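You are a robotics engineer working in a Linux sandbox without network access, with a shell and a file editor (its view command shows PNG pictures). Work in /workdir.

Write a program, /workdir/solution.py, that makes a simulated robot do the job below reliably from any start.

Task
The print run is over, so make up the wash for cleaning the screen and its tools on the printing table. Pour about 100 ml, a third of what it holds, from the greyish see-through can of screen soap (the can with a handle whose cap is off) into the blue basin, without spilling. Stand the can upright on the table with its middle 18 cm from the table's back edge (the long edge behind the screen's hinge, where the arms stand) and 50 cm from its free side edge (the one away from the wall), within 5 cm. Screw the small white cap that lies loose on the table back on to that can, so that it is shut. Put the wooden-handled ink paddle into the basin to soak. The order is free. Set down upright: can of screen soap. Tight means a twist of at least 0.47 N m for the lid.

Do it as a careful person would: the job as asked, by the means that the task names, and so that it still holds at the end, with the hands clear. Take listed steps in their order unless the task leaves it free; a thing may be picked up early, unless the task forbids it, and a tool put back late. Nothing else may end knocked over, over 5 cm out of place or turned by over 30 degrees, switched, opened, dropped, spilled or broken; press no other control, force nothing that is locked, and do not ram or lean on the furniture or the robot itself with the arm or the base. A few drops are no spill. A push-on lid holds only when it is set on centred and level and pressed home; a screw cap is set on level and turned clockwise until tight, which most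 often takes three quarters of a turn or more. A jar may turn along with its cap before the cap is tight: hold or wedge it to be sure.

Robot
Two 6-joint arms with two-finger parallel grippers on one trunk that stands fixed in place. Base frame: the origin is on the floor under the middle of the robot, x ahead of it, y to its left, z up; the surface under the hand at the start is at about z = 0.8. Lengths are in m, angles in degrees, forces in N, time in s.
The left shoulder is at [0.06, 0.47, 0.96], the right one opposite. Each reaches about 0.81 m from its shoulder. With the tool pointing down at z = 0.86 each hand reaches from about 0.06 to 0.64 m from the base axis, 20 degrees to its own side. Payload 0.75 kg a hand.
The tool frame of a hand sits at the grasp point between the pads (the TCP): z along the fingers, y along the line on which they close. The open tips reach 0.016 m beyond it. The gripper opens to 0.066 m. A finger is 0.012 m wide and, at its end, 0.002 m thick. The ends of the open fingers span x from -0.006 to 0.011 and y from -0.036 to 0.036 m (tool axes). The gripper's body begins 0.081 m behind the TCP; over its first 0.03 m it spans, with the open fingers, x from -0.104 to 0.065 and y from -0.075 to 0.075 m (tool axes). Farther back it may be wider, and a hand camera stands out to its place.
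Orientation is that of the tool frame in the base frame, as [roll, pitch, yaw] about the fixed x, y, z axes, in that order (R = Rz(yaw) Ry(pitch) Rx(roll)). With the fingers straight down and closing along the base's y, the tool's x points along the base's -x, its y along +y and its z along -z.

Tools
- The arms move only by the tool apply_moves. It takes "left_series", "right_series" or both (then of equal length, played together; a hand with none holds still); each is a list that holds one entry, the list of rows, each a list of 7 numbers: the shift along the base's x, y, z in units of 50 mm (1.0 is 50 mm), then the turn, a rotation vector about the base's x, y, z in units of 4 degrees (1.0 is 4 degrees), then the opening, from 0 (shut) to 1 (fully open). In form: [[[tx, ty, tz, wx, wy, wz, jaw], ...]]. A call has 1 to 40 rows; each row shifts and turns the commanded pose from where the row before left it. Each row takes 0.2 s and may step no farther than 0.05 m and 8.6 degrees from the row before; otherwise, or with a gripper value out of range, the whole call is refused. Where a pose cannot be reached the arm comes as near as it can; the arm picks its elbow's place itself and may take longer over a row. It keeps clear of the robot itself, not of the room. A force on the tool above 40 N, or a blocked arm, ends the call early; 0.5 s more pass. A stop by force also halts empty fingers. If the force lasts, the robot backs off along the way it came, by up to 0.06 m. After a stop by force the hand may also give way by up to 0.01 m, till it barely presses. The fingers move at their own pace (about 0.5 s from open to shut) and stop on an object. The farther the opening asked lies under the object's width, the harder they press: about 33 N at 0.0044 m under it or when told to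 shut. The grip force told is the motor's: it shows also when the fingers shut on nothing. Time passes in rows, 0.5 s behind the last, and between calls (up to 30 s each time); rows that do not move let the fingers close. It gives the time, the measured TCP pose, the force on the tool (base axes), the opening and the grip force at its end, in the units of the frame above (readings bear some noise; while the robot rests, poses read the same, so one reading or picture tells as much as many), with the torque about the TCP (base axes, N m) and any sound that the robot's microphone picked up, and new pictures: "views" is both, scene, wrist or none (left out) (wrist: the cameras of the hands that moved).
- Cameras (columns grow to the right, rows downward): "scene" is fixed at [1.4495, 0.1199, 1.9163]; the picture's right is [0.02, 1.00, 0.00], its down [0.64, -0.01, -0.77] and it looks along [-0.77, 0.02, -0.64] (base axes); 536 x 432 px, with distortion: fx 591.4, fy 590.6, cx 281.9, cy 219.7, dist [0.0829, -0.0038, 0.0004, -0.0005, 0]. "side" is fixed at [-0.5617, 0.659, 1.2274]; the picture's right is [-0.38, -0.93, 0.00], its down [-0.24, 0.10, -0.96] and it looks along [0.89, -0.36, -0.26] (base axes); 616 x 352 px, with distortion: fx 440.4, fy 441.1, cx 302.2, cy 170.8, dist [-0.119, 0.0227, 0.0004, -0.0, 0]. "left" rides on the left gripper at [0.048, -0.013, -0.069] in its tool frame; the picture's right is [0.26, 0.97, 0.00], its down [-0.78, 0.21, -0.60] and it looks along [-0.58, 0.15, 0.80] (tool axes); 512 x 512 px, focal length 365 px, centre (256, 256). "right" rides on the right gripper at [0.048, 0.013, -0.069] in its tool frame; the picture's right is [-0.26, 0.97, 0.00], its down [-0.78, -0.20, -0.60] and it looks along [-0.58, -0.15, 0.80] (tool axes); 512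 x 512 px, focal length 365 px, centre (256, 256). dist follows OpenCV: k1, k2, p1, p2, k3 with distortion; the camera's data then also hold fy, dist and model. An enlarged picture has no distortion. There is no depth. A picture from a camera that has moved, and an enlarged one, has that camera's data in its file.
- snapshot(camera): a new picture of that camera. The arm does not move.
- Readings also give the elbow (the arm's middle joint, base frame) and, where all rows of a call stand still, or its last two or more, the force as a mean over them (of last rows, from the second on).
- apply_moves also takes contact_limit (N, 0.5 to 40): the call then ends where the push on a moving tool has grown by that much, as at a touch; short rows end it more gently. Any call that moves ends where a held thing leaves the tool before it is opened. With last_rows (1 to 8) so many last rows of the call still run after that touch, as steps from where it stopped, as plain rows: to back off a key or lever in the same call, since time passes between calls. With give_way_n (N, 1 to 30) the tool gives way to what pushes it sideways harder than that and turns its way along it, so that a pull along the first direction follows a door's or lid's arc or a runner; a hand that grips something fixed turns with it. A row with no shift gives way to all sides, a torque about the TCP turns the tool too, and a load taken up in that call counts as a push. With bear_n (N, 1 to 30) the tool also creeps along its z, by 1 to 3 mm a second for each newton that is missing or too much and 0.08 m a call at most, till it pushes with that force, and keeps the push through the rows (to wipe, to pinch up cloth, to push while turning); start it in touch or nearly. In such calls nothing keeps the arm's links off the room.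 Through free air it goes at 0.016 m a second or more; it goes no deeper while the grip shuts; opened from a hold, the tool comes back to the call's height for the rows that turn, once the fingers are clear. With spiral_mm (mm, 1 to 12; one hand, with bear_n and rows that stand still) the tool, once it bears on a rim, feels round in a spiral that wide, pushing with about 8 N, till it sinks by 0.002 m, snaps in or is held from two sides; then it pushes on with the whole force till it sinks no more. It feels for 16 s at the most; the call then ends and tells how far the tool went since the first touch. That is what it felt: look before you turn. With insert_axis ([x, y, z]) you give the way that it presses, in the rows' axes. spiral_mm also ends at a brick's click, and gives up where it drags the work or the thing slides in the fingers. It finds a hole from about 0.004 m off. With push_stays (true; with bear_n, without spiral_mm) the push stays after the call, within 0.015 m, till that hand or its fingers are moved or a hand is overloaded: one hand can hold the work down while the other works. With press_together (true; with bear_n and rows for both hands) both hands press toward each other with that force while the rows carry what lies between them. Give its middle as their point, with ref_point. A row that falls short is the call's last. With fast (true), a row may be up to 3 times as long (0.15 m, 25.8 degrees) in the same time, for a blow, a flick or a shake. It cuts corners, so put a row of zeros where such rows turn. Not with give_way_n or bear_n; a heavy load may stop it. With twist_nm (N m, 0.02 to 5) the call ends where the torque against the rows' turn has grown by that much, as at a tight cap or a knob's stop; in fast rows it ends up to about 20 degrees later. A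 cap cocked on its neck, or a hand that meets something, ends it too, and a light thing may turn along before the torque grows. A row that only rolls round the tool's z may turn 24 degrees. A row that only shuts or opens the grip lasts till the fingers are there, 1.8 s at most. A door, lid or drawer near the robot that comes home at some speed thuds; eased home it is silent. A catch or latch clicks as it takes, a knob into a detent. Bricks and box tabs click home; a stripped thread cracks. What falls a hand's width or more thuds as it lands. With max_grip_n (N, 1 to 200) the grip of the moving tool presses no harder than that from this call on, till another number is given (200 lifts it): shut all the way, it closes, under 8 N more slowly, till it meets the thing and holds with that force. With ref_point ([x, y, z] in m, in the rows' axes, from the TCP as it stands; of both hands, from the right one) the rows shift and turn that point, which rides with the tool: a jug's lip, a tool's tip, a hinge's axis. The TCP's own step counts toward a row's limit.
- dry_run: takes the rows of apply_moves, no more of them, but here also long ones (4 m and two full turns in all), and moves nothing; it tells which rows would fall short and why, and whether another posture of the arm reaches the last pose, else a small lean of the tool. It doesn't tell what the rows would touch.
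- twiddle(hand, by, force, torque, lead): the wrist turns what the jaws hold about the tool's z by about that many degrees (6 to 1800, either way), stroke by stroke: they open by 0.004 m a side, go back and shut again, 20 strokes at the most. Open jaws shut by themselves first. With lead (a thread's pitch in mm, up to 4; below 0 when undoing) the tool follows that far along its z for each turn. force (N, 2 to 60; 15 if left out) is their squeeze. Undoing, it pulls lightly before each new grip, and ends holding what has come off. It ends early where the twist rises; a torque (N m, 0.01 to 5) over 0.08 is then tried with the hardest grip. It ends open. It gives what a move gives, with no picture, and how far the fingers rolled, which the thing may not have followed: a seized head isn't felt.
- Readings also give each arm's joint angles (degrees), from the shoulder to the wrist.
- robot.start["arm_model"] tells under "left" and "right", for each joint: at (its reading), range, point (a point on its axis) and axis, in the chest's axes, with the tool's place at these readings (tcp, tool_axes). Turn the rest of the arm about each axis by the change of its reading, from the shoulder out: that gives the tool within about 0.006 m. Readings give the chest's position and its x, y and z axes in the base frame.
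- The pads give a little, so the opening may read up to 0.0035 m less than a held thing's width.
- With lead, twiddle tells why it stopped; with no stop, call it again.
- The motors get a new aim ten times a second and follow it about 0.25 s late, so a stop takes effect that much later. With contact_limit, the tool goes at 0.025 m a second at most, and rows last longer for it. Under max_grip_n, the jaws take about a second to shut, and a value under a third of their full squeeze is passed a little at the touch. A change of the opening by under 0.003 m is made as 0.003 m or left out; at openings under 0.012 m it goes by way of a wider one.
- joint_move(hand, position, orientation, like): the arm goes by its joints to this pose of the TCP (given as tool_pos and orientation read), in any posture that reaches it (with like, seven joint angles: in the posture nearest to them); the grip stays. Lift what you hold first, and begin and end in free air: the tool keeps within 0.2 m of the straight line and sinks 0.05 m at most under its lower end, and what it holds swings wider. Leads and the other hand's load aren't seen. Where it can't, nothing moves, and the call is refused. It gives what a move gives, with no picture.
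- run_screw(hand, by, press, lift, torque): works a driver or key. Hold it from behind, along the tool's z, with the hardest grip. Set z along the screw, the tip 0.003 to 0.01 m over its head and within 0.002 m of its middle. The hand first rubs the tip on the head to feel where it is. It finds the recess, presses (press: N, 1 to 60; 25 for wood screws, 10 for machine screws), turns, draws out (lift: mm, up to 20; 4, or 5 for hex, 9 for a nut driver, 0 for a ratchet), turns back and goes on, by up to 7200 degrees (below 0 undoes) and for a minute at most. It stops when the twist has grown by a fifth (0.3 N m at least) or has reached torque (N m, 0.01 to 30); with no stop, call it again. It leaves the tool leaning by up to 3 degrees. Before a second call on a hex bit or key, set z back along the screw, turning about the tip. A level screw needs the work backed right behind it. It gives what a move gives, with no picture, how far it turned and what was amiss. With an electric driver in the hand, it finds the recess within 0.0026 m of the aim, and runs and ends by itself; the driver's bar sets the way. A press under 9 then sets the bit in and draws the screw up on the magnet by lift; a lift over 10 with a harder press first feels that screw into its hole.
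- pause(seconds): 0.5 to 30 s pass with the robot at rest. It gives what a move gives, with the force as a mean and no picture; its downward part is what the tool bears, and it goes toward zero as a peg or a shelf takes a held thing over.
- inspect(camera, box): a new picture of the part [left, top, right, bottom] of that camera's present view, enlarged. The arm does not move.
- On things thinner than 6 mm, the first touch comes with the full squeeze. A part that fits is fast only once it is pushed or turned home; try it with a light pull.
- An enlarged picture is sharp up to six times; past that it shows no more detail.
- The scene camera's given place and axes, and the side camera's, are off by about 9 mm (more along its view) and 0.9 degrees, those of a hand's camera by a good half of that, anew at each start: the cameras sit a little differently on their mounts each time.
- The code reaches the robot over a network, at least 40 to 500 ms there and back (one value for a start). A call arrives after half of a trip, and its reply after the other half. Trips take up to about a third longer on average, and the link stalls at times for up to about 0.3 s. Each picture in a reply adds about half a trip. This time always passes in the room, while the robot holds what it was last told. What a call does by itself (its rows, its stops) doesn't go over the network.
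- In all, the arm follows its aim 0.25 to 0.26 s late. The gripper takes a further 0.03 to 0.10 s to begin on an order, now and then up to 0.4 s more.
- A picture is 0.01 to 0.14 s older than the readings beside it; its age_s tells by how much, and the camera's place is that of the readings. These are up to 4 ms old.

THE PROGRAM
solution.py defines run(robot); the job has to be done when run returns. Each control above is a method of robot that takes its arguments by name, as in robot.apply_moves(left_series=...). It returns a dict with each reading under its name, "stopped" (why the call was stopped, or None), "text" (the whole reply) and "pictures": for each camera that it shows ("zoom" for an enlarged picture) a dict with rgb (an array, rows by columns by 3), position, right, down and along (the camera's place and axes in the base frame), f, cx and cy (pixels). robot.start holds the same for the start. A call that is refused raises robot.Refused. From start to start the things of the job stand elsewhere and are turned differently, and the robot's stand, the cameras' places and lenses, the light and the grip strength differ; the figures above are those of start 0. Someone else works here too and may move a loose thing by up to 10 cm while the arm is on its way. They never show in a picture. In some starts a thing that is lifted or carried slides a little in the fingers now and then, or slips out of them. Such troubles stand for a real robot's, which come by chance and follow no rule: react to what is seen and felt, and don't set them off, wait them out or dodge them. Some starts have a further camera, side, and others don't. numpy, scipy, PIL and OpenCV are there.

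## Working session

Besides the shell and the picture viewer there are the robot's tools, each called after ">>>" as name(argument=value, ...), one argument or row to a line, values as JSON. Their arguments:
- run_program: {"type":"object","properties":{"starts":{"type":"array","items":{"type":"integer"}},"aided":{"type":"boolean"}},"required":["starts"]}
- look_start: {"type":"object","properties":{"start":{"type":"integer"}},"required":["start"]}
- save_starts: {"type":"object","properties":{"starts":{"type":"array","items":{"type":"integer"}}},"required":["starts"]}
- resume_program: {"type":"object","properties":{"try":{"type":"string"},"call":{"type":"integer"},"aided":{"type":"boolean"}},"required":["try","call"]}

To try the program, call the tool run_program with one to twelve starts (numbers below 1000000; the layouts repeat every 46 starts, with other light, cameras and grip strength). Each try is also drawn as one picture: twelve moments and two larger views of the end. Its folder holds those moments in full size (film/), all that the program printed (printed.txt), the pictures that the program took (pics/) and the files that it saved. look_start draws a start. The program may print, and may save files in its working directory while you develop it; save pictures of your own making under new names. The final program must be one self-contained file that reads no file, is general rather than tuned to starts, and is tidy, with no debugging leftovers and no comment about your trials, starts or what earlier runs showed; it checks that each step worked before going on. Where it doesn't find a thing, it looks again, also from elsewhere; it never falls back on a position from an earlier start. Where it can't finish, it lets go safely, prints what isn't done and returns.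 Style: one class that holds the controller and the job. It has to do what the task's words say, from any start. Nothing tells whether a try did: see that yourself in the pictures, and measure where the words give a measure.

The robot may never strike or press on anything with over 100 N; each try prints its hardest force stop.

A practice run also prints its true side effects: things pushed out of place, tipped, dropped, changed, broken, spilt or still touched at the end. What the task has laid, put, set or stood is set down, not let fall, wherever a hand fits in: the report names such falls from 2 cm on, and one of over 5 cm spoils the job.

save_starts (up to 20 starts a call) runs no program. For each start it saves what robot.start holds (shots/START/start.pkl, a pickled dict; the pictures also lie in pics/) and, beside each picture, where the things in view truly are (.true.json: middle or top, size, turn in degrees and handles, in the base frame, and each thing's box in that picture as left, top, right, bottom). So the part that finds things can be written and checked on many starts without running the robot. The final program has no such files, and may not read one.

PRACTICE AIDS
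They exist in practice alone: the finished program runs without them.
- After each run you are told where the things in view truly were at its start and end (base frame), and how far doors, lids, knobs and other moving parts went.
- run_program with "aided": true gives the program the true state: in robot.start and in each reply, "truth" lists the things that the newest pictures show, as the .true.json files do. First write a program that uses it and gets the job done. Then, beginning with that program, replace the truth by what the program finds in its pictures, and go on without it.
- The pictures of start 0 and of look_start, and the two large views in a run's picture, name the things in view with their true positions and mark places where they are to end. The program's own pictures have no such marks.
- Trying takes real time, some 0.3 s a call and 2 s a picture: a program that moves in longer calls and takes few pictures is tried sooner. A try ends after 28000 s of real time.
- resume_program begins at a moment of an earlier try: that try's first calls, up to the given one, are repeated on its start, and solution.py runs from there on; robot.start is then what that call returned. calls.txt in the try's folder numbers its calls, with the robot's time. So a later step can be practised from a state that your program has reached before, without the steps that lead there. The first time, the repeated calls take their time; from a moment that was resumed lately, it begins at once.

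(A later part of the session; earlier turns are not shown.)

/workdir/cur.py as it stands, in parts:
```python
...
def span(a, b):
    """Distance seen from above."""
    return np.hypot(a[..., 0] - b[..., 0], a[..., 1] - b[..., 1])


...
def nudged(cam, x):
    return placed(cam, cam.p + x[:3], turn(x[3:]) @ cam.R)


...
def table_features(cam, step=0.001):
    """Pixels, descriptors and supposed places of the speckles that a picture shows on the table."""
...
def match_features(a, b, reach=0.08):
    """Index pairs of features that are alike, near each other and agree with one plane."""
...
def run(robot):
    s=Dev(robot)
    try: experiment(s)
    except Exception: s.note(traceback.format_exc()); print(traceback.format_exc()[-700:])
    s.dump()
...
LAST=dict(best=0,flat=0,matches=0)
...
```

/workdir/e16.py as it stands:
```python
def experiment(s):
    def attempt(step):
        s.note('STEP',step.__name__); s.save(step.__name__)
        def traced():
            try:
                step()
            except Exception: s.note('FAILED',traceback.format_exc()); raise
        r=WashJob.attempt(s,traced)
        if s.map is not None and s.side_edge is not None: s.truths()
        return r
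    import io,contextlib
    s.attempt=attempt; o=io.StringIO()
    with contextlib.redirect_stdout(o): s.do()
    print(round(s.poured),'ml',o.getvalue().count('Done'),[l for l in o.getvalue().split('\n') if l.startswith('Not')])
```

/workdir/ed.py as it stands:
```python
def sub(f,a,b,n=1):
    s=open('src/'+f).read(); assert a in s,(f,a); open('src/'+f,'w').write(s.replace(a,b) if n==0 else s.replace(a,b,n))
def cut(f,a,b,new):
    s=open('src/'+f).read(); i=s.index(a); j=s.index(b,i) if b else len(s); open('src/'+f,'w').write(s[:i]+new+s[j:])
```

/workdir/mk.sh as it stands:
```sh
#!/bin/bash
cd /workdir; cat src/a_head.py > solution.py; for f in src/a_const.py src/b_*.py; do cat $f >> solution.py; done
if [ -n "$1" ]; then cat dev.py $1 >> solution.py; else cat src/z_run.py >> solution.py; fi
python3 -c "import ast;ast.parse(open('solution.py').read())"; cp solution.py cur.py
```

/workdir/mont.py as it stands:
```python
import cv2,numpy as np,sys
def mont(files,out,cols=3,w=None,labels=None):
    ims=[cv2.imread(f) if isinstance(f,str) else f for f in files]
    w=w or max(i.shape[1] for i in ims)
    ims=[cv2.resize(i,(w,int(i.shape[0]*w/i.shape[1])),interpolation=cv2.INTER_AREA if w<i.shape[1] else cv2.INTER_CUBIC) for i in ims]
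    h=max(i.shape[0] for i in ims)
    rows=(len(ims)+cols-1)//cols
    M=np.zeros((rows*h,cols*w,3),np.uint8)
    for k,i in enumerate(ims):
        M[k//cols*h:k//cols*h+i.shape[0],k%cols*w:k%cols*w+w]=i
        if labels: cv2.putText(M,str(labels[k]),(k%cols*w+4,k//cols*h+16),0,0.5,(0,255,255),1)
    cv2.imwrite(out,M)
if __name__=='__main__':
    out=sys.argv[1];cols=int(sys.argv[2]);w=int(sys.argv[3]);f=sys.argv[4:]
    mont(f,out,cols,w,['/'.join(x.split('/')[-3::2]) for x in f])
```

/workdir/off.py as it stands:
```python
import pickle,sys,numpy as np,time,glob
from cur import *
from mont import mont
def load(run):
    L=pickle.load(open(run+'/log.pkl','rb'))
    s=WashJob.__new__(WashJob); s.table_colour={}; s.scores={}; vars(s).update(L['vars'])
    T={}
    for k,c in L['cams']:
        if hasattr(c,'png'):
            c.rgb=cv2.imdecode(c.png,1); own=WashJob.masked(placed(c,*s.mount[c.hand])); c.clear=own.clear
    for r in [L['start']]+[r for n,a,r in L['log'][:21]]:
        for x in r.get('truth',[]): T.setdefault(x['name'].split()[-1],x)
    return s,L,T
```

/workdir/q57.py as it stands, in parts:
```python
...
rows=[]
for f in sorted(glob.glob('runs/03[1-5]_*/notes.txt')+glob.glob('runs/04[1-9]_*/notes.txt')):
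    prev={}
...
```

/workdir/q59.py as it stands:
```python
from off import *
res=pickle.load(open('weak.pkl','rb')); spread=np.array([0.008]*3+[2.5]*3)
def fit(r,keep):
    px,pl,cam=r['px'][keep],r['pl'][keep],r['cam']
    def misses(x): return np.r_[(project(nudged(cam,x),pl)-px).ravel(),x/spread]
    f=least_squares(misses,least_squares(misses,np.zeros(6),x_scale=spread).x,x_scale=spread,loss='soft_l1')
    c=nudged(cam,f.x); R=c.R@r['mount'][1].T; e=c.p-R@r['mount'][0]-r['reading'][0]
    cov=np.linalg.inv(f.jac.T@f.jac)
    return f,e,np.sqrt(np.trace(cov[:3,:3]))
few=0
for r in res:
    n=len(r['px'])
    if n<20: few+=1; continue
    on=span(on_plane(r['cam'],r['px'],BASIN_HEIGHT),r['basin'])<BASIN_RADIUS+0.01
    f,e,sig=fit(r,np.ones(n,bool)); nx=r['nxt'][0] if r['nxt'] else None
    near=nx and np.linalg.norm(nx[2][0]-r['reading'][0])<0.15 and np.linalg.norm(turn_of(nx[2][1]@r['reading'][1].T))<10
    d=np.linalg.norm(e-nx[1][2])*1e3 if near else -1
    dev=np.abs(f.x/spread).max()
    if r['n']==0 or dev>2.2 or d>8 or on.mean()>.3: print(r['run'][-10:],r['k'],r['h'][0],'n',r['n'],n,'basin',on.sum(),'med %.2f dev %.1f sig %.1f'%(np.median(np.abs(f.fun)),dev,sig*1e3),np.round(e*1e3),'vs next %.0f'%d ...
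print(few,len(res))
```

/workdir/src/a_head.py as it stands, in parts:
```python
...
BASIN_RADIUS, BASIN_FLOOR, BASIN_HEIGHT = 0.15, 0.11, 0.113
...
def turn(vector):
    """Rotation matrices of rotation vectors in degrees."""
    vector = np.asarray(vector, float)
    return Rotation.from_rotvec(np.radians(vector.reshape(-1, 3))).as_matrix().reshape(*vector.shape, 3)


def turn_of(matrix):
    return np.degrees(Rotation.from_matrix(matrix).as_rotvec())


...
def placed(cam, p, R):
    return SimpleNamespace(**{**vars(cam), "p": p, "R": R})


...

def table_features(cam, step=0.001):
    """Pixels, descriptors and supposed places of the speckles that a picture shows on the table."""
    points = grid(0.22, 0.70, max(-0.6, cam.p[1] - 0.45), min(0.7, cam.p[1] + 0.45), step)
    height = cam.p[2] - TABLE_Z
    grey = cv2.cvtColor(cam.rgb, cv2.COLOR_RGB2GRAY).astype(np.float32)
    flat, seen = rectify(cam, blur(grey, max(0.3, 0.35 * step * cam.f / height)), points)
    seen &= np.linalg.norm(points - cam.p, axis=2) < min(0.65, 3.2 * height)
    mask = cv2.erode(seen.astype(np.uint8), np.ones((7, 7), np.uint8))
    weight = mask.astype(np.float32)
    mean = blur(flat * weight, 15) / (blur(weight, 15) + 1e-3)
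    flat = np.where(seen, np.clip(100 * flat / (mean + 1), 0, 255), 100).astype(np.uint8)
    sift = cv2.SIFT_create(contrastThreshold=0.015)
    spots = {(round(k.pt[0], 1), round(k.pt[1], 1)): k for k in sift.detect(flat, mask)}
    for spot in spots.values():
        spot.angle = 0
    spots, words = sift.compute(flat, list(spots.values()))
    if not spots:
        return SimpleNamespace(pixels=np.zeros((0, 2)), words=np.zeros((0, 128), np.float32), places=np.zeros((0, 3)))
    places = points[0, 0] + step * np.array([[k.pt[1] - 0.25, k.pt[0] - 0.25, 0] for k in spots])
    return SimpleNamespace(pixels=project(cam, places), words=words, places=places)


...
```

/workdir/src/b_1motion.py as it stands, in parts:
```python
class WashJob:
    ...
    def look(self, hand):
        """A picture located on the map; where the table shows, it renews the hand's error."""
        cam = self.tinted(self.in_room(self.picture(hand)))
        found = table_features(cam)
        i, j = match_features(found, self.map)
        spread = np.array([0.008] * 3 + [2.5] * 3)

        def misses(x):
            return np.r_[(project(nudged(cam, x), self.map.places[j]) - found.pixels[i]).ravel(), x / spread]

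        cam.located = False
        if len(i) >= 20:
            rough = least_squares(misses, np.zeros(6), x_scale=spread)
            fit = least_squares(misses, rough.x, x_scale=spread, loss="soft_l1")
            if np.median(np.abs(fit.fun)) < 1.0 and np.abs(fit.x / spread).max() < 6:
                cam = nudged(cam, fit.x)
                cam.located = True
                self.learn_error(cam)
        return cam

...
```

```bash
cd /workdir && python3 q59.py | tail -60; ls runs | grep '^041'; grep -n 'look\|top\|TAKE' runs/041_*201076/notes.txt | head -40
```

```text
_start1022 210 l n 28 27 basin 0 med 0.38 dev 3.4 sig 14.5 [-25.   4. -11.] vs next -1
_start1024 37 r n 0 23 basin 0 med 0.25 dev 0.8 sig 9.4 [ 2. 25. 11.] vs next 17
_start1025 261 l n 65 65 basin 47 med 0.12 dev 1.4 sig 4.5 [ 5. -5.  4.] vs next -1
_start1026 141 l n 20 20 basin 20 med 0.26 dev 0.7 sig 7.8 [-0. -2. -0.] vs next -1
_start1026 149 l n 24 23 basin 23 med 0.21 dev 0.5 sig 9.7 [-4. -6.  1.] vs next -1
_start1029 163 l n 68 65 basin 39 med 0.35 dev 0.4 sig 1.7 [ 4.  0. -0.] vs next -1
_start1030 112 l n 34 25 basin 0 med 0.39 dev 1.3 sig 4.5 [ 6.  1. -2.] vs next 9
_start1030 151 l n 0 21 basin 21 med 0.24 dev 0.8 sig 6.4 [ 2. -1.  1.] vs next -1
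_start1031 154 l n 33 33 basin 14 med 0.23 dev 0.8 sig 7.7 [-2.  2.  3.] vs next -1
_start1032 153 l n 22 22 basin 11 med 0.24 dev 2.0 sig 7.5 [6. 0. 1.] vs next -1
_start1033 227 l n 29 30 basin 17 med 0.22 dev 0.5 sig 4.5 [ 3. -0. -0.] vs next -1
_start1034 162 l n 59 55 basin 34 med 0.24 dev 1.6 sig 4.3 [-4.  4. -5.] vs next -1
_start1035 258 l n 54 58 basin 34 med 0.36 dev 0.9 sig 2.1 [-5.  3. -2.] vs next -1
_start1037 156 l n 33 35 basin 35 med 0.32 dev 0.6 sig 5.2 [ 2.  2. -1.] vs next -1
_start1040 39 l n 38 41 basin 0 med 0.22 dev 2.3 sig 5.8 [18.  9.  7.] vs next 9
_start1040 185 l n 31 24 basin 23 med 0.24 dev 1.3 sig 6.2 [-8. -4. -2.] vs next -1
_start1042 142 l n 42 34 basin 30 med 0.29 dev 0.6 sig 4.2 [-1. -2. -1.] vs next -1
_start1043 141 l n 24 21 basin 21 med 0.37 dev 0.7 sig 7.8 [ 4.  7. -4.] vs next -1
_start1043 149 l n 35 30 basin 16 med 0.30 dev 0.4 sig 4.9 [ 1.  2. -6.] vs next -1
_start1044 177 l n 42 41 basin 32 med 0.25 dev 1.7 sig 5.8 [-2.  4. -3.] vs next -1
_start1044 209 l n 0 20 basin 0 med 0.23 dev 0.2 sig 4.4 [ -1. -17.   9.] vs next -1
_start1046 110 l n 31 32 basin 31 med 0.25 dev 0.9 sig 4.5 [-3. -3. -1.] vs next -1
start20011 159 l n 28 28 basin 28 med 0.37 dev 2.7 sig 5.1 [-16.  -8.  -4.] vs next -1
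tart481516 118 l n 65 57 basin 32 med 0.18 dev 1.0 sig 2.9 [-6. -5. -2.] vs next -1
start58123 154 l n 31 29 basin 29 med 0.23 dev 0.6 sig 5.8 [-4.  2. -1.] vs next -1
start58123 236 r n 0 21 basin 4 med 0.45 dev 1.1 sig 4.3 [ 5.  5. -0.] vs next -1
start69540 170 l n 33 29 basin 29 med 0.49 dev 2.2 sig 4.7 [ -8. -17.   2.] vs next -1
tart777001 141 l n 55 50 basin 34 med 0.34 dev 0.4 sig 3.2 [ 1.  1. -3.] vs next -1
tart144349 194 l n 0 21 basin 20 med 0.34 dev 1.0 sig 6.0 [-5. -3. -2.] vs next -1
tart150652 155 l n 24 21 basin 21 med 0.32 dev 1.7 sig 7.7 [ 14. -12.   0.] vs next -1
tart163258 37 r n 21 23 basin 0 med 0.20 dev 2.1 sig 9.8 [ 1. 16. 11.] vs next 8
tart163258 149 l n 55 51 basin 17 med 0.21 dev 1.1 sig 5.8 [ 9.  0. -1.] vs next -1
tart163258 170 l n 29 27 basin 0 med 0.70 dev 3.6 sig 4.2 [ -3.  -8. -32.] vs next -1
tart163258 180 l n 32 31 basin 0 med 0.30 dev 1.6 sig 10.0 [-5.  3.  5.] vs next 11
tart169561 221 l n 29 30 basin 18 med 0.25 dev 0.4 sig 4.6 [3. 1. 1.] vs next -1
tart175864 148 l n 47 43 basin 21 med 0.32 dev 1.4 sig 5.5 [-6.  5.  9.] vs next -1
tart182167 117 l n 62 60 basin 21 med 0.18 dev 0.6 sig 4.5 [ 3.  2. -4.] vs next -1
tart188470 157 l n 29 33 basin 27 med 0.27 dev 0.7 sig 4.6 [ 1. -3.  0.] vs next -1
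tart194773 185 l n 23 23 basin 0 med 0.56 dev 1.6 sig 6.8 [18. 21. -7.] vs next 14
tart194773 257 l n 43 46 basin 3 med 0.56 dev 6.5 sig 6.4 [-0.  5. 47.] vs next -1
tart201076 182 l n 36 41 basin 38 med 0.37 dev 2.6 sig 5.8 [23. 13. 21.] vs next -1
tart207379 111 l n 28 27 basin 16 med 0.18 dev 0.9 sig 6.8 [-4.  3.  2.] vs next -1
tart207379 119 l n 27 28 basin 23 med 0.45 dev 0.8 sig 4.5 [-2.  6. -5.] vs next -1
116 329
041_start138046
041_start144349
041_start150652
041_start156955
041_start163258
041_start169561
041_start175864
041_start182167
041_start188470
041_start194773
041_start201076
041_start207379
8:[22 41] look left 934 [ 3.6  2.7 -8.5] [6.6 0.8 4.4]
9:[22 41] top [0.4322 0.0376 0.9694] 0.82 yaw 14.625 9 {}
13:[24 52] look left 0 [ 3.6  2.7 -8.5] [6.6 0.8 4.4]
14:[24 52] top None 0.36 yaw 15 9 {}
16:[25 55] TAKE False left p [0.4317 0.038  1.0765] lag [-0.5  0.4 -1. ] [0.4 1.4 0.7] F [-1.1, -0.2, 3.4] T [-0.01, 0.08, 0.33] w 0.0661 0.0 q [-67  21  84  81  59  74]
18:[28 63] look left 285 [ 5.2 15.5  3.7] [ 7.  -2.4  6.6]
19:[30 66] look left 1073 [8.  8.2 0.6] [ 5.3 -4.9  6. ]
20:[32 70] look left 987 [8.1 8.5 1.4] [ 5.9 -4.1  5.4]
21:[34 74] look left 892 [ 8.1 10.4  4.5] [ 6.  -2.6  5.5]
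22:[37 79] look right 503 [ 0.4 -5.2  5.7] [-3.9 -1.9 -0.6]
23:[39 83] look right 1170 [3.6 2.3 4.6] [-2.6 -3.3 -0.3]
24:[41 86] look right 1099 [3.5 0.8 4. ] [-3.1 -3.1  0.1]
25:[43 90] look right 1139 [ 2.9 -3.3  4.9] [-3.2 -2.3  0.1]
30:[46 101] look left 913 [ 3.9  2.8 -8.4] [6.5 0.8 4.4]
31:[46 101] top [0.4325 0.0377 0.9699] 0.87 yaw 13.5 9 {}
33:[48 112] look left 0 [ 3.9  2.8 -8.4] [6.5 0.8 4.4]
34:[48 112] top None 0.34 yaw 15 9 {}
36:[49 115] TAKE False left p [0.4324 0.0399 1.0761] lag [-0.1  2.1 -1.4] [0.1 1.5 0.7] F [-0.9, 1.6, 3.6] T [0.03, 0.1, 0.25] w 0.0661 0.1 q [-69  30  69  74  76  78]
38:[52 122] look left 313 [ 3.2 15.5  4.4] [ 7.  -1.8  6.6]
39:[54 126] look left 1154 [7.9 8.7 1.3] [ 5.6 -4.5  6.2]
40:[56 129] look left 820 [7.8 8.6 1.9] [ 6.  -3.7  5.7]
41:[58 133] look left 816 [7.3 9.6 4.8] [ 6.  -2.3  5.9]
42:[61 138] look right 442 [-0.4 -4.8  5.6] [-4.2 -1.6 -0.7]
43:[63 142] look right 1236 [3.  2.  4.5] [-2.8 -3.2 -0.5]
44:[65 146] look right 919 [3.3 0.4 3.9] [-3.3 -2.9 -0.2]
45:[67 149] look right 1047 [ 2.7 -3.2  5.3] [-3.4 -2.1 -0.1]
50:[70 160] look left 947 [ 4.   3.4 -8.3] [7.  0.4 4.7]
51:[70 160] top [0.4323 0.0378 0.9689] 0.68 yaw 15.0 9 {}
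53:[72 171] look left 662 [ 6.2 -2.8  7.1] [-0.7 -3.3  3.3]
54:[72 171] top [0.4324 0.0374 0.9679] 0.79 yaw 15 9 {}
55:[74 174] look left 716 [ 7.  -2.2  7.9] [-0.5 -4.2  3.5]
56:[74 174] top [0.4326 0.0375 0.9685] 0.77 yaw 15 9 {}
57:[78 180] look left 496 [ 7.  -2.4  7.1] [-0.5 -4.   3. ]
58:[78 180] top [0.4323 0.037  0.967 ] 0.72 yaw 15 9 {}
59:[79 182] TAKE True left p [0.4325 0.0371 0.9636] lag [-2.5  0.  -0.4] [0.3 1.  0.4] F [0.3, -3.0, 6.2] T [-0.01, 0.19, 0.08] w 0.0308 32.8 q [-60  30  74  35  59 110]
60:[85 190] look left 472 [ 7.3 -0.7  3.6] [ 0.8 -2.3  3.8]
62:[91 200] look left 728 [ 7.3 -1.4  4.5] [ 0.8 -2.2  3.8]
63:[91 200] top [0.4814 0.0846 0.968 ] 0.73 yaw 0 9 {}
65:[94 214] look left 451 [ -9.6 -13.1  -6.8] [ 1.8  3.8 -2.9]
66:[94 214] top [0.4807 0.0856 0.9688] 0.73 yaw 0 9 {}
```

```bash
cd /workdir && cat > q60.py <<'EOF'
from off import *
s,L,T=load('runs/041_start201076')
cams=dict(L['cams'])
for k in (24,48):
    c=cams[k]
    f=table_features(c)
    print(k,len(f.words),c.p,c.R[:,2])
    for reach in (0.08,0.12,0.16,0.25):
        i,j=match_features(f,s.map,reach); print(reach,len(i), len(i) and np.round(np.median(s.map.places[j]-f.places[i],0),3))
    for sw in ([0,0,0],[-3,0,-3],[3,0,3],[0,4,0],[0,-4,0],[0,0,-8],[0,0,8]):
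        cc=nudged(c,np.r_[0,0,0,sw].astype(float)); f=table_features(cc); i,j=match_features(f,s.map); print(sw,len(i))
cv2.imwrite('v/a.png',np.hstack([cams[k].rgb[...,::-1] for k in (22,24,48)]))
EOF
python3 q60.py
```

```text
24 1204 [0.3717 0.0491 1.1526] [ 0.6145 -0.1317 -0.7779]
0.08 0 0
0.12 334 [ 0.035 -0.089  0.   ]
0.16 395 [ 0.037 -0.092  0.   ]
0.25 385 [ 0.037 -0.092  0.   ]
[0, 0, 0] 0
[-3, 0, -3] 257
[3, 0, 3] 0
[0, 4, 0] 0
[0, -4, 0] 30
[0, 0, -8] 172
[0, 0, 8] 0
48 1251 [0.3721 0.0351 1.1525] [ 0.6258  0.0312 -0.7793]
0.08 0 0
0.12 335 [ 0.052 -0.08   0.   ]
0.16 389 [ 0.052 -0.082  0.   ]
0.25 368 [ 0.052 -0.082  0.   ]
[0, 0, 0] 0
[-3, 0, -3] 217
[3, 0, 3] 0
[0, 4, 0] 0
[0, -4, 0] 105
[0, 0, -8] 171
[0, 0, 8] 0
```

```bash
cd /workdir && grep -n '^\[2[3-6][0-9] ' runs/041_start194773/notes.txt | cut -c1-200; python3 q33.py 041_start194773:244,041_start194773:257,041_start201076:182,041_start163258:170 2>&1 | tail -3; cat q33.py
```

```text
119:[233 367] look left 37 [4.3 4.1 2.1] [-1.5  4.5  4.1]
120:[233 367] tint 0.1355
121:[233 367] tint 0.1293
122:[237 372] PINCH paddle True left p [ 0.4015 -0.0475  0.8211] lag [-3.4  7.3 -6. ] [ 0.3  1.4 -0.4] F [-11.6, 17.1, 1.7] T [-0.27, -0.26, 0.1] w 0.0187 33.1 q [-53  47  68 -19  40  47]
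123:[242 386] look right 509 [2.1 0.5 2.4] [1.8 0.2 1. ]
124:[242 386] basin [0.428 0.277 0.8  ] 0.7266 {}
125:[244 390] look left 25 [-18.4 -39.4   6. ] [-0.   2.6  5.1]
126:[252 401] letgo left p [0.4454 0.2924 0.83  ] lag [-3.8  6.9  4.5] [ 0.2 -0.6 -0.3] F [-5.6, 3.9, 9.0] T [0.53, 0.01, 0.15] w 0.0129 33.0 q [-28  18 123  59  23 -90]
127:[257 410] look left 43 [ 7.8 -6.  26.7] [-2.6  5.2  4.5]
128:[257 410] sight paddle namespace(place=array([0.4328, 0.3142, 0.8   ]), yaw=np.int64(197)) 0.7827 2
129:[257 410] SUNK True
130:[257 410] STEP cap_can
131:[257 410] CHECKPOINT cap_can 257
132:[257 410] MOVE None
133:[260 416] look right 569 [-1.9 -0.4 -1.2] [2.9 2.7 1.5]
134:[260 416] sight cap namespace(place=array([ 0.4693, -0.1088,  0.8   ]), yaw=0) 0.8945 2
135:[262 419] look right 413 [-1.3 -1.2 -0.8] [2.7 2.7 0.9]
136:[262 419] sight cap namespace(place=array([ 0.4693, -0.1088,  0.8   ]), yaw=0) 0.8934 2
137:[265 422] look right 211 [-1.4 -1.4 -1.2] [2.6 2.7 0.4]
138:[265 422] tint 0.147
139:[265 422] tint 0.1215
140:[267 424] PINCH cap True right p [ 0.4682 -0.1108  0.8192] lag [-2.2 -3.3  6.1] [-1.2 -0.8  0.2] F [6.8, 6.0, 9.4] T [-0.15, 0.51, -0.06] w 0.0367 33.5 q [ 43  47  62  -4  70 149]
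    run,k=a.split(':'); s,L,T=load('runs/'+run); C=dict(L['cams'])
    ^^^^^
ValueError: too many values to unpack (expected 2)
from off import *
ims=[];lab=[]
for a in sys.argv[1:]:
    run,k=a.split(':'); s,L,T=load('runs/'+run); C=dict(L['cams'])
    for kk in k.split(','):
        ims.append(cv2.cvtColor(C[int(kk)].rgb,cv2.COLOR_RGB2BGR)); lab.append(run[-7:]+':'+kk)
    del L,C,s
mont(ims,'v/a.png',min(len(ims),3),512,lab)
```

```bash
cd /workdir && python3 q33.py 041_start194773:244,257 041_start201076:182 041_start163258:170 033_start1022:210 041_start194773:185 2>&1 | tail -3
```

```text
(no output)
```

View /workdir/v/a.png

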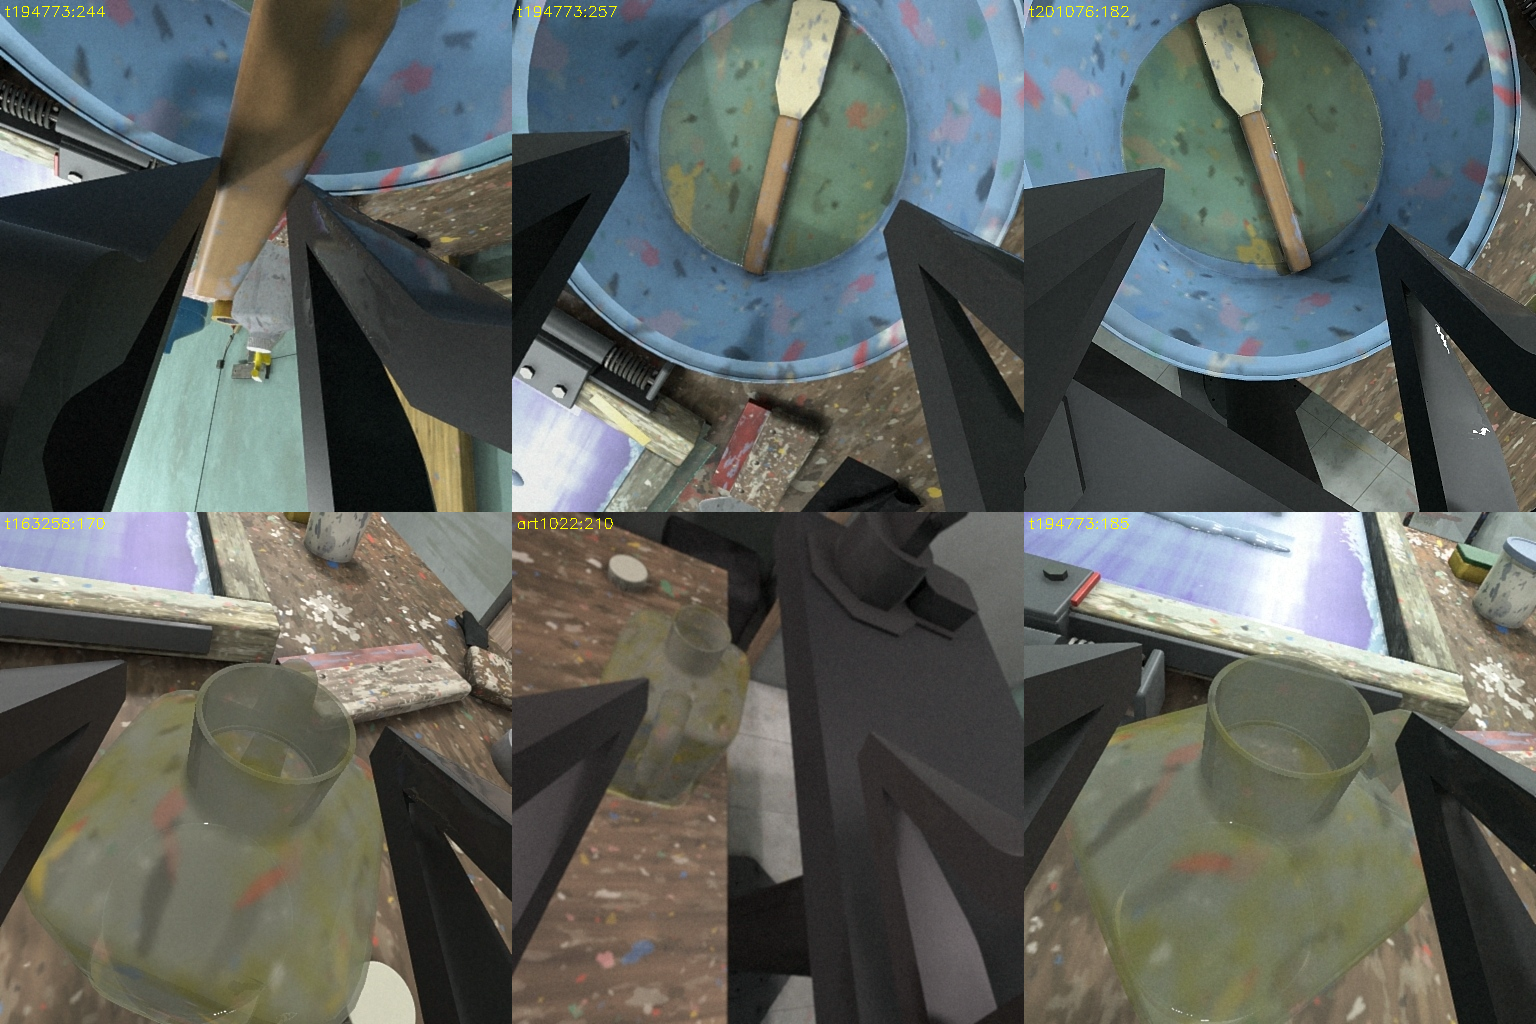

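```bash
cd /workdir && cat > q61.py <<'EOF'
import re,glob,pickle,numpy as np
from cur import *
rows=[]
for r in sorted(glob.glob('runs/03[1-5]_*')+glob.glob('runs/041_*')):
    ls=open(r+'/notes.txt').read().split('\n')
    basin=None
    for i,l in enumerate(ls):
        m=re.search(r'\] basin \[(.*?)\]',l)
        if m: basin=np.array(m[1].split(),float)
        if 'SUNK True' in l:
            m=re.search(r'place=array\(\[(.*?)\]\).*\) ([\d.]+) 2',ls[i-1]); n=int(re.search(r'look left (\d+)',ls[i-2])[1])
            p=np.array(m[1].split(','),float); rows.append((n,span(p,basin),float(m[2]),r))
for n,d,f,r in sorted(rows): print(n,round(d*1e3),round(f,2),end=' | ')
EOF
python3 q61.py
```

```text
0 5 0.81 | 0 7 0.73 | 0 9 0.82 | 0 18 0.7 | 0 18 0.82 | 0 22 0.66 | 24 13 0.8 | 24 19 0.71 | 26 12 0.8 | 27 10 0.74 | 27 12 0.81 | 28 10 0.69 | 29 5 0.68 | 29 15 0.75 | 31 4 0.7 | 31 7 0.58 | 33 7 0.7 | 33 8 0.7 | 35 4 0.7 | 36 8 0.77 | 39 3 0.69 | 40 9 0.72 | 42 6 0.71 | 42 15 0.82 | 43 5 0.82 | 43 38 0.78 | 50 3 0.7 | 54 5 0.69 | 54 11 0.82 | 55 7 0.71 | 57 7 0.69 | 58 6 0.78 | 59 8 0.84 | 61 9 0.82 | 62 17 0.77 | 65 2 0.74 | 68 13 0.78 | 69 11 0.77 | 83 2 0.75 | 83 14 0.8 | 89 6 0.68 | 90 10 0.69 | 102 11 0.76 | 107 10 0.79 | 109 9 0.82 | 123 9 0.73 | 155 10 0.82 | 158 11 0.82 | 159 6 0.85 | 167 9 0.77 | 179 11 0.69 | 189 10 0.83 | 190 2 0.83 | 211 6 0.8 | 222 14 0.83 | 223 11 0.71 | 277 3 0.82 | 291 3 0.84 | 312 6 0.85 | 328 10 0.83 | 335 10 0.8 | 340 3 0.82 | 360 7 0.79 | 373 5 0.84 | 390 3 0.82 | 399 2 0.85 | 467 7 0.83 | 503 7 0.79 | 514 5 0.84 | 646 5 0.87 | 
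```

```bash
cd /workdir && cp -r src src_bak_f && cat > /tmp/p.py <<'EOF'
from ed import *
sub('src/a_head.py','''def table_features(cam, step=0.001):
    """Pixels, descriptors and supposed places of the speckles that a picture shows on the table."""
''','''def table_features(cam, basin=None, step=0.001):
    """Pixels, descriptors and supposed places of the speckles that a picture shows on the table, beside the basin."""
''')
sub('src/a_head.py','''    mask = cv2.erode(seen.astype(np.uint8), np.ones((7, 7), np.uint8))
''','''    if basin is not None:
        for level in np.linspace(0, BASIN_HEIGHT, 4):
            radius = np.interp(level, [0, BASIN_HEIGHT], [BASIN_FLOOR, BASIN_RADIUS])
            seen &= span(points + min(1, level / height) * (cam.p - points), basin) > radius + 0.005
    mask = cv2.erode(seen.astype(np.uint8), np.ones((7, 7), np.uint8))
''')
sub('src/b_1motion.py','''        found = table_features(cam)
        i, j = match_features(found, self.map)
''','''        found = table_features(cam, self.basin)
        i, j = match_features(found, self.map)
        if len(i) < 60:
            i, j = max((i, j), match_features(found, self.map, 0.18), key=lambda pairs: len(pairs[0]))
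''')
sub('src/b_1motion.py','''            if np.median(np.abs(fit.fun)) < 1.0 and np.abs(fit.x / spread).max() < 6:
''','''            if np.median(np.abs(fit.fun)) < 1.0 and np.abs(fit.x / spread).max() < np.interp(len(i), [20, 70], [2.5, 7]):
''')
EOF
PYTHONPATH=. python3 /tmp/p.py; grep -n '.\{121,\}' src/*.py; ./mk.sh e16.py
cat > q62.py <<'EOF'
from off import *
import re
from multiprocessing import Pool
def one(run):
    s,L,T=load('runs/'+run); txt=open('runs/'+run+'/notes.txt').read(); out=[]
    N={int(m[1]):(m[2],int(m[3]),np.array(m[4].split(),float)/1e3,turn(np.array(m[5].split(),float))) for m in re.finditer(r'\[(\d+) \d+\] look (\w+) (\d+) \[(.*?)\] \[(.*?)\]',txt)}
    ck=pickle.load(open('runs/'+run+'/ck_pour.pkl','rb')); s.error=dict(ck['error']); s.basin=ck['basin']
    for k,c in L['cams']:
        if k not in N: continue
        h,n,e,R=N[k]
        if k>23 and (n<120 or k%5==0):
            s.picture=lambda hand: placed(c,*s.mount[h])
            cam=s.look(h)
            out.append((run[-8:],k,h,n,LAST['matches'],cam.located,np.round(e*1e3),np.round(s.error[h][0]*1e3),round(np.linalg.norm(turn_of(R@s.error[h][1].T)),1)))
        s.error[h]=e,R
    return out
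if __name__=='__main__':
    runs=[r[5:] for r in sorted(glob.glob('runs/035_*')+glob.glob('runs/041_*'))]
    with Pool(3) as P: res=sum(P.map(one,runs,1),[])
    print(len(res))
    for r in res:
        if (r[3]>0)!=r[5] or np.linalg.norm(r[6]-r[7])>6: print(*r)
EOF
time python3 q62.py
```

```text
539
art47002 324 right 99 90 True [6. 5. 4.] [1. 1. 4.] 1.1
art58123 236 right 0 21 True [-2.  2. -2.] [ 5.  5. -0.] 1.9
art69540 232 left 20 18 False [-1. 12. -7.] [-0. 12. -8.] 0.4
rt144349 194 left 0 21 True [-1.  1.  1.] [-5. -3. -2.] 2.9
rt163258 170 left 29 27 True [ 3.  5. -8.] [ -3.  -8. -32.] 3.9
rt163258 180 left 32 31 True [ 3.  1. -4.] [-5.  3.  5.] 1.0
rt175864 148 left 47 43 True [-3. -1. -2.] [-6.  5.  9.] 1.0
rt188470 157 left 29 33 True [-6.  2. -4.] [ 1. -3.  0.] 1.9
rt194773 185 left 23 23 True [ 8. 17. -4.] [18. 21. -7.] 3.9
rt194773 244 left 25 28 True [-18. -39.   6.] [ 2.  8. -2.] 3.4
rt194773 257 left 43 46 False [ 8. -6. 27.] [-18. -39.   6.] 3.7
rt201076 182 left 36 41 True [24. 19. 14.] [23. 13. 21.] 1.5Traceback (most recent call last):
  File "/tmp/p.py", line 2, in <module>
    sub('src/a_head.py','''def table_features(cam, step=0.001):
    ~~~^^^^^^^^^^^^^^^^^^^^^^^^^^^^^^^^^^^^^^^^^^^^^^^^^^^^^^^^
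        """Pixels, descriptors and supposed places of the speckles that a picture shows on the table."""
        ^^^^^^^^^^^^^^^^^^^^^^^^^^^^^^^^^^^^^^^^^^^^^^^^^^^^^^^^^^^^^^^^^^^^^^^^^^^^^^^^^^^^^^^^^^^^^^^^
    ''','''def table_features(cam, basin=None, step=0.001):
    ^^^^^^^^^^^^^^^^^^^^^^^^^^^^^^^^^^^^^^^^^^^^^^^^^^^^^^^
        """Pixels, descriptors and supposed places of the speckles that a picture shows on the table, beside the basin."""
        ^^^^^^^^^^^^^^^^^^^^^^^^^^^^^^^^^^^^^^^^^^^^^^^^^^^^^^^^^^^^^^^^^^^^^^^^^^^^^^^^^^^^^^^^^^^^^^^^^^^^^^^^^^^^^^^^^^
    ''')
    ^^^^
  File "/workdir/ed.py", line 2, in sub
    s=open('src/'+f).read(); assert a in s,(f,a); open('src/'+f,'w').write(s.replace(a,b) if n==0 else s.replace(a,b,n))
      ~~~~^^^^^^^^^^
FileNotFoundError: [Errno 2] No such file or directory: 'src/src/a_head.py'

real	2m53.413s
user	5m11.158s
sys	0m28.329s
```

```bash
cd /workdir && sed -i "s#'src/#'#" /tmp/p.py && PYTHONPATH=. python3 /tmp/p.py; grep -n '.\{121,\}' src/*.py; ./mk.sh e16.py; time python3 q62.py
```

```text
src/b_1motion.py:350:            if np.median(np.abs(fit.fun)) < 1.0 and np.abs(fit.x / spread).max() < np.interp(len(i), [20, 70], [2.5, 7]):
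539
tart1046 110 left 31 0 False [-2. -1. -2.] [-2.  4.  1.] 3.3
rt104729 161 left 90 71 True [-7. -0. -2.] [ 1. 15. -0.] 2.3
art20011 159 left 28 0 False [-14. -10.  -5.] [-0.  1.  1.] 3.6
rt481516 118 left 65 22 True [-6. -6. -2.] [ 0. -4.  1.] 1.0
art58123 154 left 31 0 False [-4.  2. -1.] [-1.  0.  0.] 1.7
art69540 170 left 33 0 False [ -8. -23.   2.] [-1.  3.  2.] 3.6
art69540 232 left 20 0 False [-1. 12. -7.] [-0. 12. -8.] 0.4
rt777001 141 left 55 24 True [-0.  1. -3.] [-1. -1.  5.] 0.6
rt138046 145 left 26 20 True [-2.  1.  5.] [ 2. -3. -1.] 0.3
rt150652 155 left 24 0 False [ 14. -11.  -0.] [6. 4. 2.] 3.2
rt163258 149 left 55 26 True [10.  1. -1.] [ 4. -4.  3.] 1.4
rt163258 170 left 29 24 False [ 3.  5. -8.] [ 4.  4. -6.] 0.8
rt163258 180 left 32 31 True [ 3.  1. -4.] [-5.  3.  5.] 1.0
rt169561 221 left 29 0 False [ 0.  1. -1.] [ 1. -3.  2.] 0.8
rt188470 157 left 29 0 False [-6.  2. -4.] [ 1.  1. -0.] 3.8
rt194773 185 left 23 20 True [ 8. 17. -4.] [18. 21. -7.] 3.9
rt194773 244 left 25 23 True [-18. -39.   6.] [ 2.  8. -4.] 3.2
rt194773 257 left 43 42 True [ 8. -6. 27.] [-1. -3. -1.] 3.6
rt201076 24 left 0 380 True [ 4.  3. -8.] [ -2. -13.  17.] 12.8
rt201076 48 left 0 376 True [ 4.  3. -8.] [ -2. -10.  18.] 13.3
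rt201076 182 left 36 0 False [24. 19. 14.] [ 5. 15. -0.] 4.6
rt207379 111 left 28 0 False [-3.  3.  2.] [-1. -1. -2.] 3.0
rt207379 119 left 27 0 False [-2.  5. -4.] [-3.  3.  2.] 0.9
real	3m9.800s
user	5m41.254s
sys	0m30.378s
```

```bash
cd /workdir && cat > /tmp/p.py <<'EOF'
from ed import *
sub('b_1motion.py','''            if np.median(np.abs(fit.fun)) < 1.0 and np.abs(fit.x / spread).max() < np.interp(len(i), [20, 70], [2.5, 7]):
''','''            credible = np.interp(len(i), [20, 70], [2.5, 7])
            if np.median(np.abs(fit.fun)) < 1.0 and np.abs(fit.x / spread).max() < credible:
''')
EOF
PYTHONPATH=. python3 /tmp/p.py; grep -n '.\{121,\}' src/*.py; ./mk.sh e16.py
```

```text
(no output)
```

>>> run_program(
  starts=[213682,219985,226288,232591,238894,245197,251500,257803,264106,270409,276712,283015],
)

```text
start 213682: the program ran to its end; ended at 649 s after 394 calls; force stops 0; side effects: none; picture: runs/042_start213682/film.png
truly, at the start (base frame, m): can of screen soap middle [0.52, -0.174, 0.881], turned 5.0 degrees; blue basin middle [0.428, 0.325, 0.856], turned -174.0 degrees; back strip of the printing table top [0.395, 0.08, 0.8], turned 90.0 degrees; ink paddle middle [0.33, -0.05, 0.806], turned 90.0 degrees; lid middle [0.42, -0.16, 0.808], turned 90.0 degrees
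truly, at the end (base frame, m): can of screen soap middle [0.451, -0.005, 0.881], turned 78.0 degrees; blue basin middle [0.435, 0.324, 0.856], turned -174.0 degrees; back strip of the printing table top [0.395, 0.08, 0.8], turned 90.0 degrees; ink paddle middle [0.436, 0.329, 0.812], turned -179.0 degrees; roll of grey tape middle [0.572, -0.4, 0.812], turned 90.0 degrees
101 ml 4 []

start 219985: the program ran to its end; ended at 523 s after 284 calls; force stops 0; side effects: none; picture: runs/042_start219985/film.png
truly, at the start (base frame, m): can of screen soap middle [0.509, 0.064, 0.881], turned -49.0 degrees; blue basin middle [0.406, 0.383, 0.856], turned 19.0 degrees; back strip of the printing table top [0.395, 0.18, 0.8], turned 90.0 degrees; ink paddle middle [0.309, 0.041, 0.806], turned 107.0 degrees; lid middle [0.42, -0.06, 0.808], turned 90.0 degrees
truly, at the end (base frame, m): can of screen soap middle [0.456, 0.092, 0.881], turned 77.0 degrees; blue basin middle [0.406, 0.383, 0.856], turned 19.0 degrees; back strip of the printing table top [0.395, 0.18, 0.8], turned 90.0 degrees; ink paddle middle [0.409, 0.382, 0.811], turned -133.0 degrees; lid middle [0.452, 0.078, 0.959], turned 41.0 degrees
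99 ml 4 []

start 226288: the program ran to its end; ended at 725 s after 397 calls; force stops 0; side effects: spatula was dropped, not set down; ink paddle was let fall 12 cm into its place; picture: runs/042_start226288/film.png
truly, at the start (base frame, m): can of screen soap middle [0.532, -0.022, 0.881], turned -62.0 degrees; blue basin middle [0.401, 0.482, 0.856], turned -175.0 degrees; back strip of the printing table top [0.395, 0.18, 0.8], turned 90.0 degrees; ink paddle middle [0.324, -0.062, 0.806], turned -86.0 degrees
truly, at the end (base frame, m): can of screen soap middle [0.462, 0.094, 0.881], turned 85.0 degrees; blue basin middle [0.401, 0.482, 0.856], turned -175.0 degrees; back strip of the printing table top [0.395, 0.18, 0.8], turned 90.0 degrees; ink paddle middle [0.402, 0.488, 0.812], turned -3.0 degrees
99 ml 4 []

start 232591: the program ran to its end; ended at 619 s after 312 calls; force stops 0; side effects: none; picture: runs/042_start232591/film.png
truly, at the start (base frame, m): can of screen soap middle [0.52, 0.06, 0.881], turned -139.0 degrees; blue basin middle [0.416, 0.387, 0.856], turned 75.0 degrees; back strip of the printing table top [0.395, 0.18, 0.8], turned 90.0 degrees; ink paddle middle [0.33, 0.05, 0.806], turned 90.0 degrees; lid middle [0.42, -0.06, 0.808], turned 90.0 degrees
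truly, at the end (base frame, m): can of screen soap middle [0.451, 0.092, 0.881], turned 98.0 degrees; blue basin middle [0.42, 0.387, 0.856], turned 75.0 degrees; back strip of the printing table top [0.395, 0.18, 0.8], turned 90.0 degrees; ink paddle middle [0.42, 0.386, 0.81], turned 0.0 degrees
100 ml 4 []

start 238894: the program ran to its end; ended at 556 s after 330 calls; force stops 0; side effects: none; picture: runs/042_start238894/film.png
truly, at the start (base frame, m): can of screen soap middle [0.524, 0.017, 0.881], turned -135.0 degrees; blue basin middle [0.411, 0.343, 0.856], turned 84.0 degrees; back strip of the printing table top [0.395, 0.13, 0.8], turned 90.0 degrees; ink paddle middle [0.311, 0.033, 0.806], turned -82.0 degrees; lid middle [0.42, -0.11, 0.808], turned 90.0 degrees
truly, at the end (base frame, m): can of screen soap middle [0.457, 0.045, 0.881], turned 90.0 degrees; blue basin middle [0.412, 0.337, 0.856], turned 84.0 degrees; back strip of the printing table top [0.395, 0.13, 0.8], turned 90.0 degrees; ink paddle middle [0.411, 0.337, 0.81], turned -71.0 degrees; roll of grey tape middle [0.572, -0.35, 0.812], turned 90.0 degrees
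107 ml 4 []

start 245197: the program ran to its end; ended at 659 s after 359 calls; force stops 0; side effects: none; picture: runs/042_start245197/film.png
truly, at the start (base frame, m): can of screen soap middle [0.508, -0.089, 0.881], turned -88.0 degrees; blue basin middle [0.415, 0.309, 0.856], turned -172.0 degrees; back strip of the printing table top [0.395, 0.13, 0.8], turned 90.0 degrees; ink paddle middle [0.344, -0.001, 0.806], turned 84.0 degrees; lid middle [0.42, -0.11, 0.808], turned 90.0 degrees
truly, at the end (base frame, m): can of screen soap middle [0.452, 0.047, 0.881], turned 97.0 degrees; blue basin middle [0.415, 0.309, 0.856], turned -172.0 degrees; back strip of the printing table top [0.395, 0.13, 0.8], turned 90.0 degrees; ink paddle middle [0.411, 0.312, 0.81], turned -134.0 degrees; roll of grey tape middle [0.572, -0.35, 0.812], turned 90.0 degrees
98 ml 4 []

start 251500: the program ran to its end; ended at 566 s after 302 calls; force stops 0; side effects: none; picture: runs/042_start251500/film.png
truly, at the start (base frame, m): can of screen soap middle [0.499, 0.154, 0.881], turned 56.0 degrees; blue basin middle [0.41, 0.465, 0.856], turned 6.0 degrees; back strip of the printing table top [0.395, 0.23, 0.8], turned 90.0 degrees; ink paddle middle [0.33, 0.1, 0.806], turned 90.0 degrees
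truly, at the end (base frame, m): can of screen soap middle [0.459, 0.122, 0.881], turned 89.0 degrees; blue basin middle [0.414, 0.465, 0.856], turned 6.0 degrees; back strip of the printing table top [0.395, 0.23, 0.8], turned 90.0 degrees; ink paddle middle [0.414, 0.468, 0.812], turned 2.0 degrees; lid middle [0.459, 0.108, 0.959], turned 149.0 degrees
108 ml 4 []

start 257803: the program ran to its end; ended at 610 s after 321 calls; force stops 0; side effects: none; picture: runs/042_start257803/film.png
truly, at the start (base frame, m): can of screen soap middle [0.464, 0.052, 0.881], turned 87.0 degrees; blue basin middle [0.398, 0.379, 0.856], turned 101.0 degrees; back strip of the printing table top [0.395, 0.18, 0.8], turned 90.0 degrees; ink paddle middle [0.3, 0.043, 0.806], turned 94.0 degrees; strip of yellow tape middle [0.714, 0.377, 0.846], turned 76.0 degrees
truly, at the end (base frame, m): can of screen soap middle [0.456, 0.092, 0.881], turned 89.0 degrees; blue basin middle [0.397, 0.376, 0.856], turned 101.0 degrees; back strip of the printing table top [0.395, 0.18, 0.8], turned 90.0 degrees; ink paddle middle [0.396, 0.376, 0.811], turned 60.0 degrees; lid middle [0.456, 0.077, 0.959], turned 159.0 degrees
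104 ml 4 []

start 264106: the program ran to its end; ended at 711 s after 415 calls; force stops 0; side effects: none; picture: runs/042_start264106/film.png
truly, at the start (base frame, m): can of screen soap middle [0.511, 0.04, 0.881], turned 89.0 degrees; blue basin middle [0.405, 0.456, 0.856], turned 75.0 degrees; back strip of the printing table top [0.395, 0.18, 0.8], turned 90.0 degrees; ink paddle middle [0.317, 0.032, 0.806], turned -117.0 degrees; lid middle [0.42, -0.06, 0.808], turned 90.0 degrees
truly, at the end (base frame, m): can of screen soap middle [0.45, 0.09, 0.881], turned 89.0 degrees; blue basin middle [0.406, 0.44, 0.856], turned 73.0 degrees; back strip of the printing table top [0.395, 0.18, 0.8], turned 90.0 degrees; ink paddle middle [0.401, 0.437, 0.812], turned -74.0 degrees; lid middle [0.45, 0.075, 0.959], turned 177.0 degrees
100 ml 4 []

start 270409: the program ran to its end; ended at 873 s after 505 calls; force stops 0; side effects: none; picture: runs/042_start270409/film.png
truly, at the start (base frame, m): can of screen soap middle [0.518, -0.051, 0.881], turned 172.0 degrees; blue basin middle [0.421, 0.428, 0.856], turned 85.0 degrees; back strip of the printing table top [0.395, 0.13, 0.8], turned 90.0 degrees; ink paddle middle [0.346, -0.016, 0.806], turned 96.0 degrees; lid middle [0.42, -0.11, 0.808], turned 90.0 degrees
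truly, at the end (base frame, m): can of screen soap middle [0.448, 0.042, 0.881], turned 88.0 degrees; blue basin middle [0.421, 0.428, 0.856], turned 85.0 degrees; back strip of the printing table top [0.395, 0.13, 0.8], turned 90.0 degrees; ink paddle middle [0.421, 0.427, 0.81], turned -134.0 degrees; roll of grey tape middle [0.572, -0.35, 0.812], turned 90.0 degrees
103 ml 4 []

start 276712: the program ran to its end; ended at 579 s after 339 calls; force stops 0; side effects: none; picture: runs/042_start276712/film.png
truly, at the start (base frame, m): can of screen soap middle [0.504, 0.111, 0.881], turned -86.0 degrees; blue basin middle [0.419, 0.418, 0.856], turned -91.0 degrees; back strip of the printing table top [0.395, 0.13, 0.8], turned 90.0 degrees; ink paddle middle [0.319, 0.005, 0.806], turned -66.0 degrees; lid middle [0.42, -0.11, 0.808], turned 90.0 degrees
truly, at the end (base frame, m): can of screen soap middle [0.455, 0.046, 0.881], turned 82.0 degrees; blue basin middle [0.423, 0.424, 0.856], turned -92.0 degrees; ink paddle middle [0.423, 0.424, 0.81], turned 63.0 degrees; roll of grey tape middle [0.572, -0.35, 0.812], turned 90.0 degrees
103 ml 4 []

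start 283015: the program ran to its end; ended at 572 s after 334 calls; force stops 0; side effects: none; picture: runs/042_start283015/film.png
truly, at the start (base frame, m): can of screen soap middle [0.496, 0.118, 0.881], turned 173.0 degrees; blue basin middle [0.414, 0.369, 0.856], turned -85.0 degrees; back strip of the printing table top [0.395, 0.18, 0.8], turned 90.0 degrees; ink paddle middle [0.325, 0.066, 0.806], turned -72.0 degrees
truly, at the end (base frame, m): can of screen soap middle [0.448, 0.091, 0.881], turned 101.0 degrees; blue basin middle [0.411, 0.369, 0.856], turned -85.0 degrees; ink paddle middle [0.411, 0.366, 0.812], turned -1.0 degrees; lid middle [0.451, 0.076, 0.959], turned 177.0 degrees
99 ml 4 []
```

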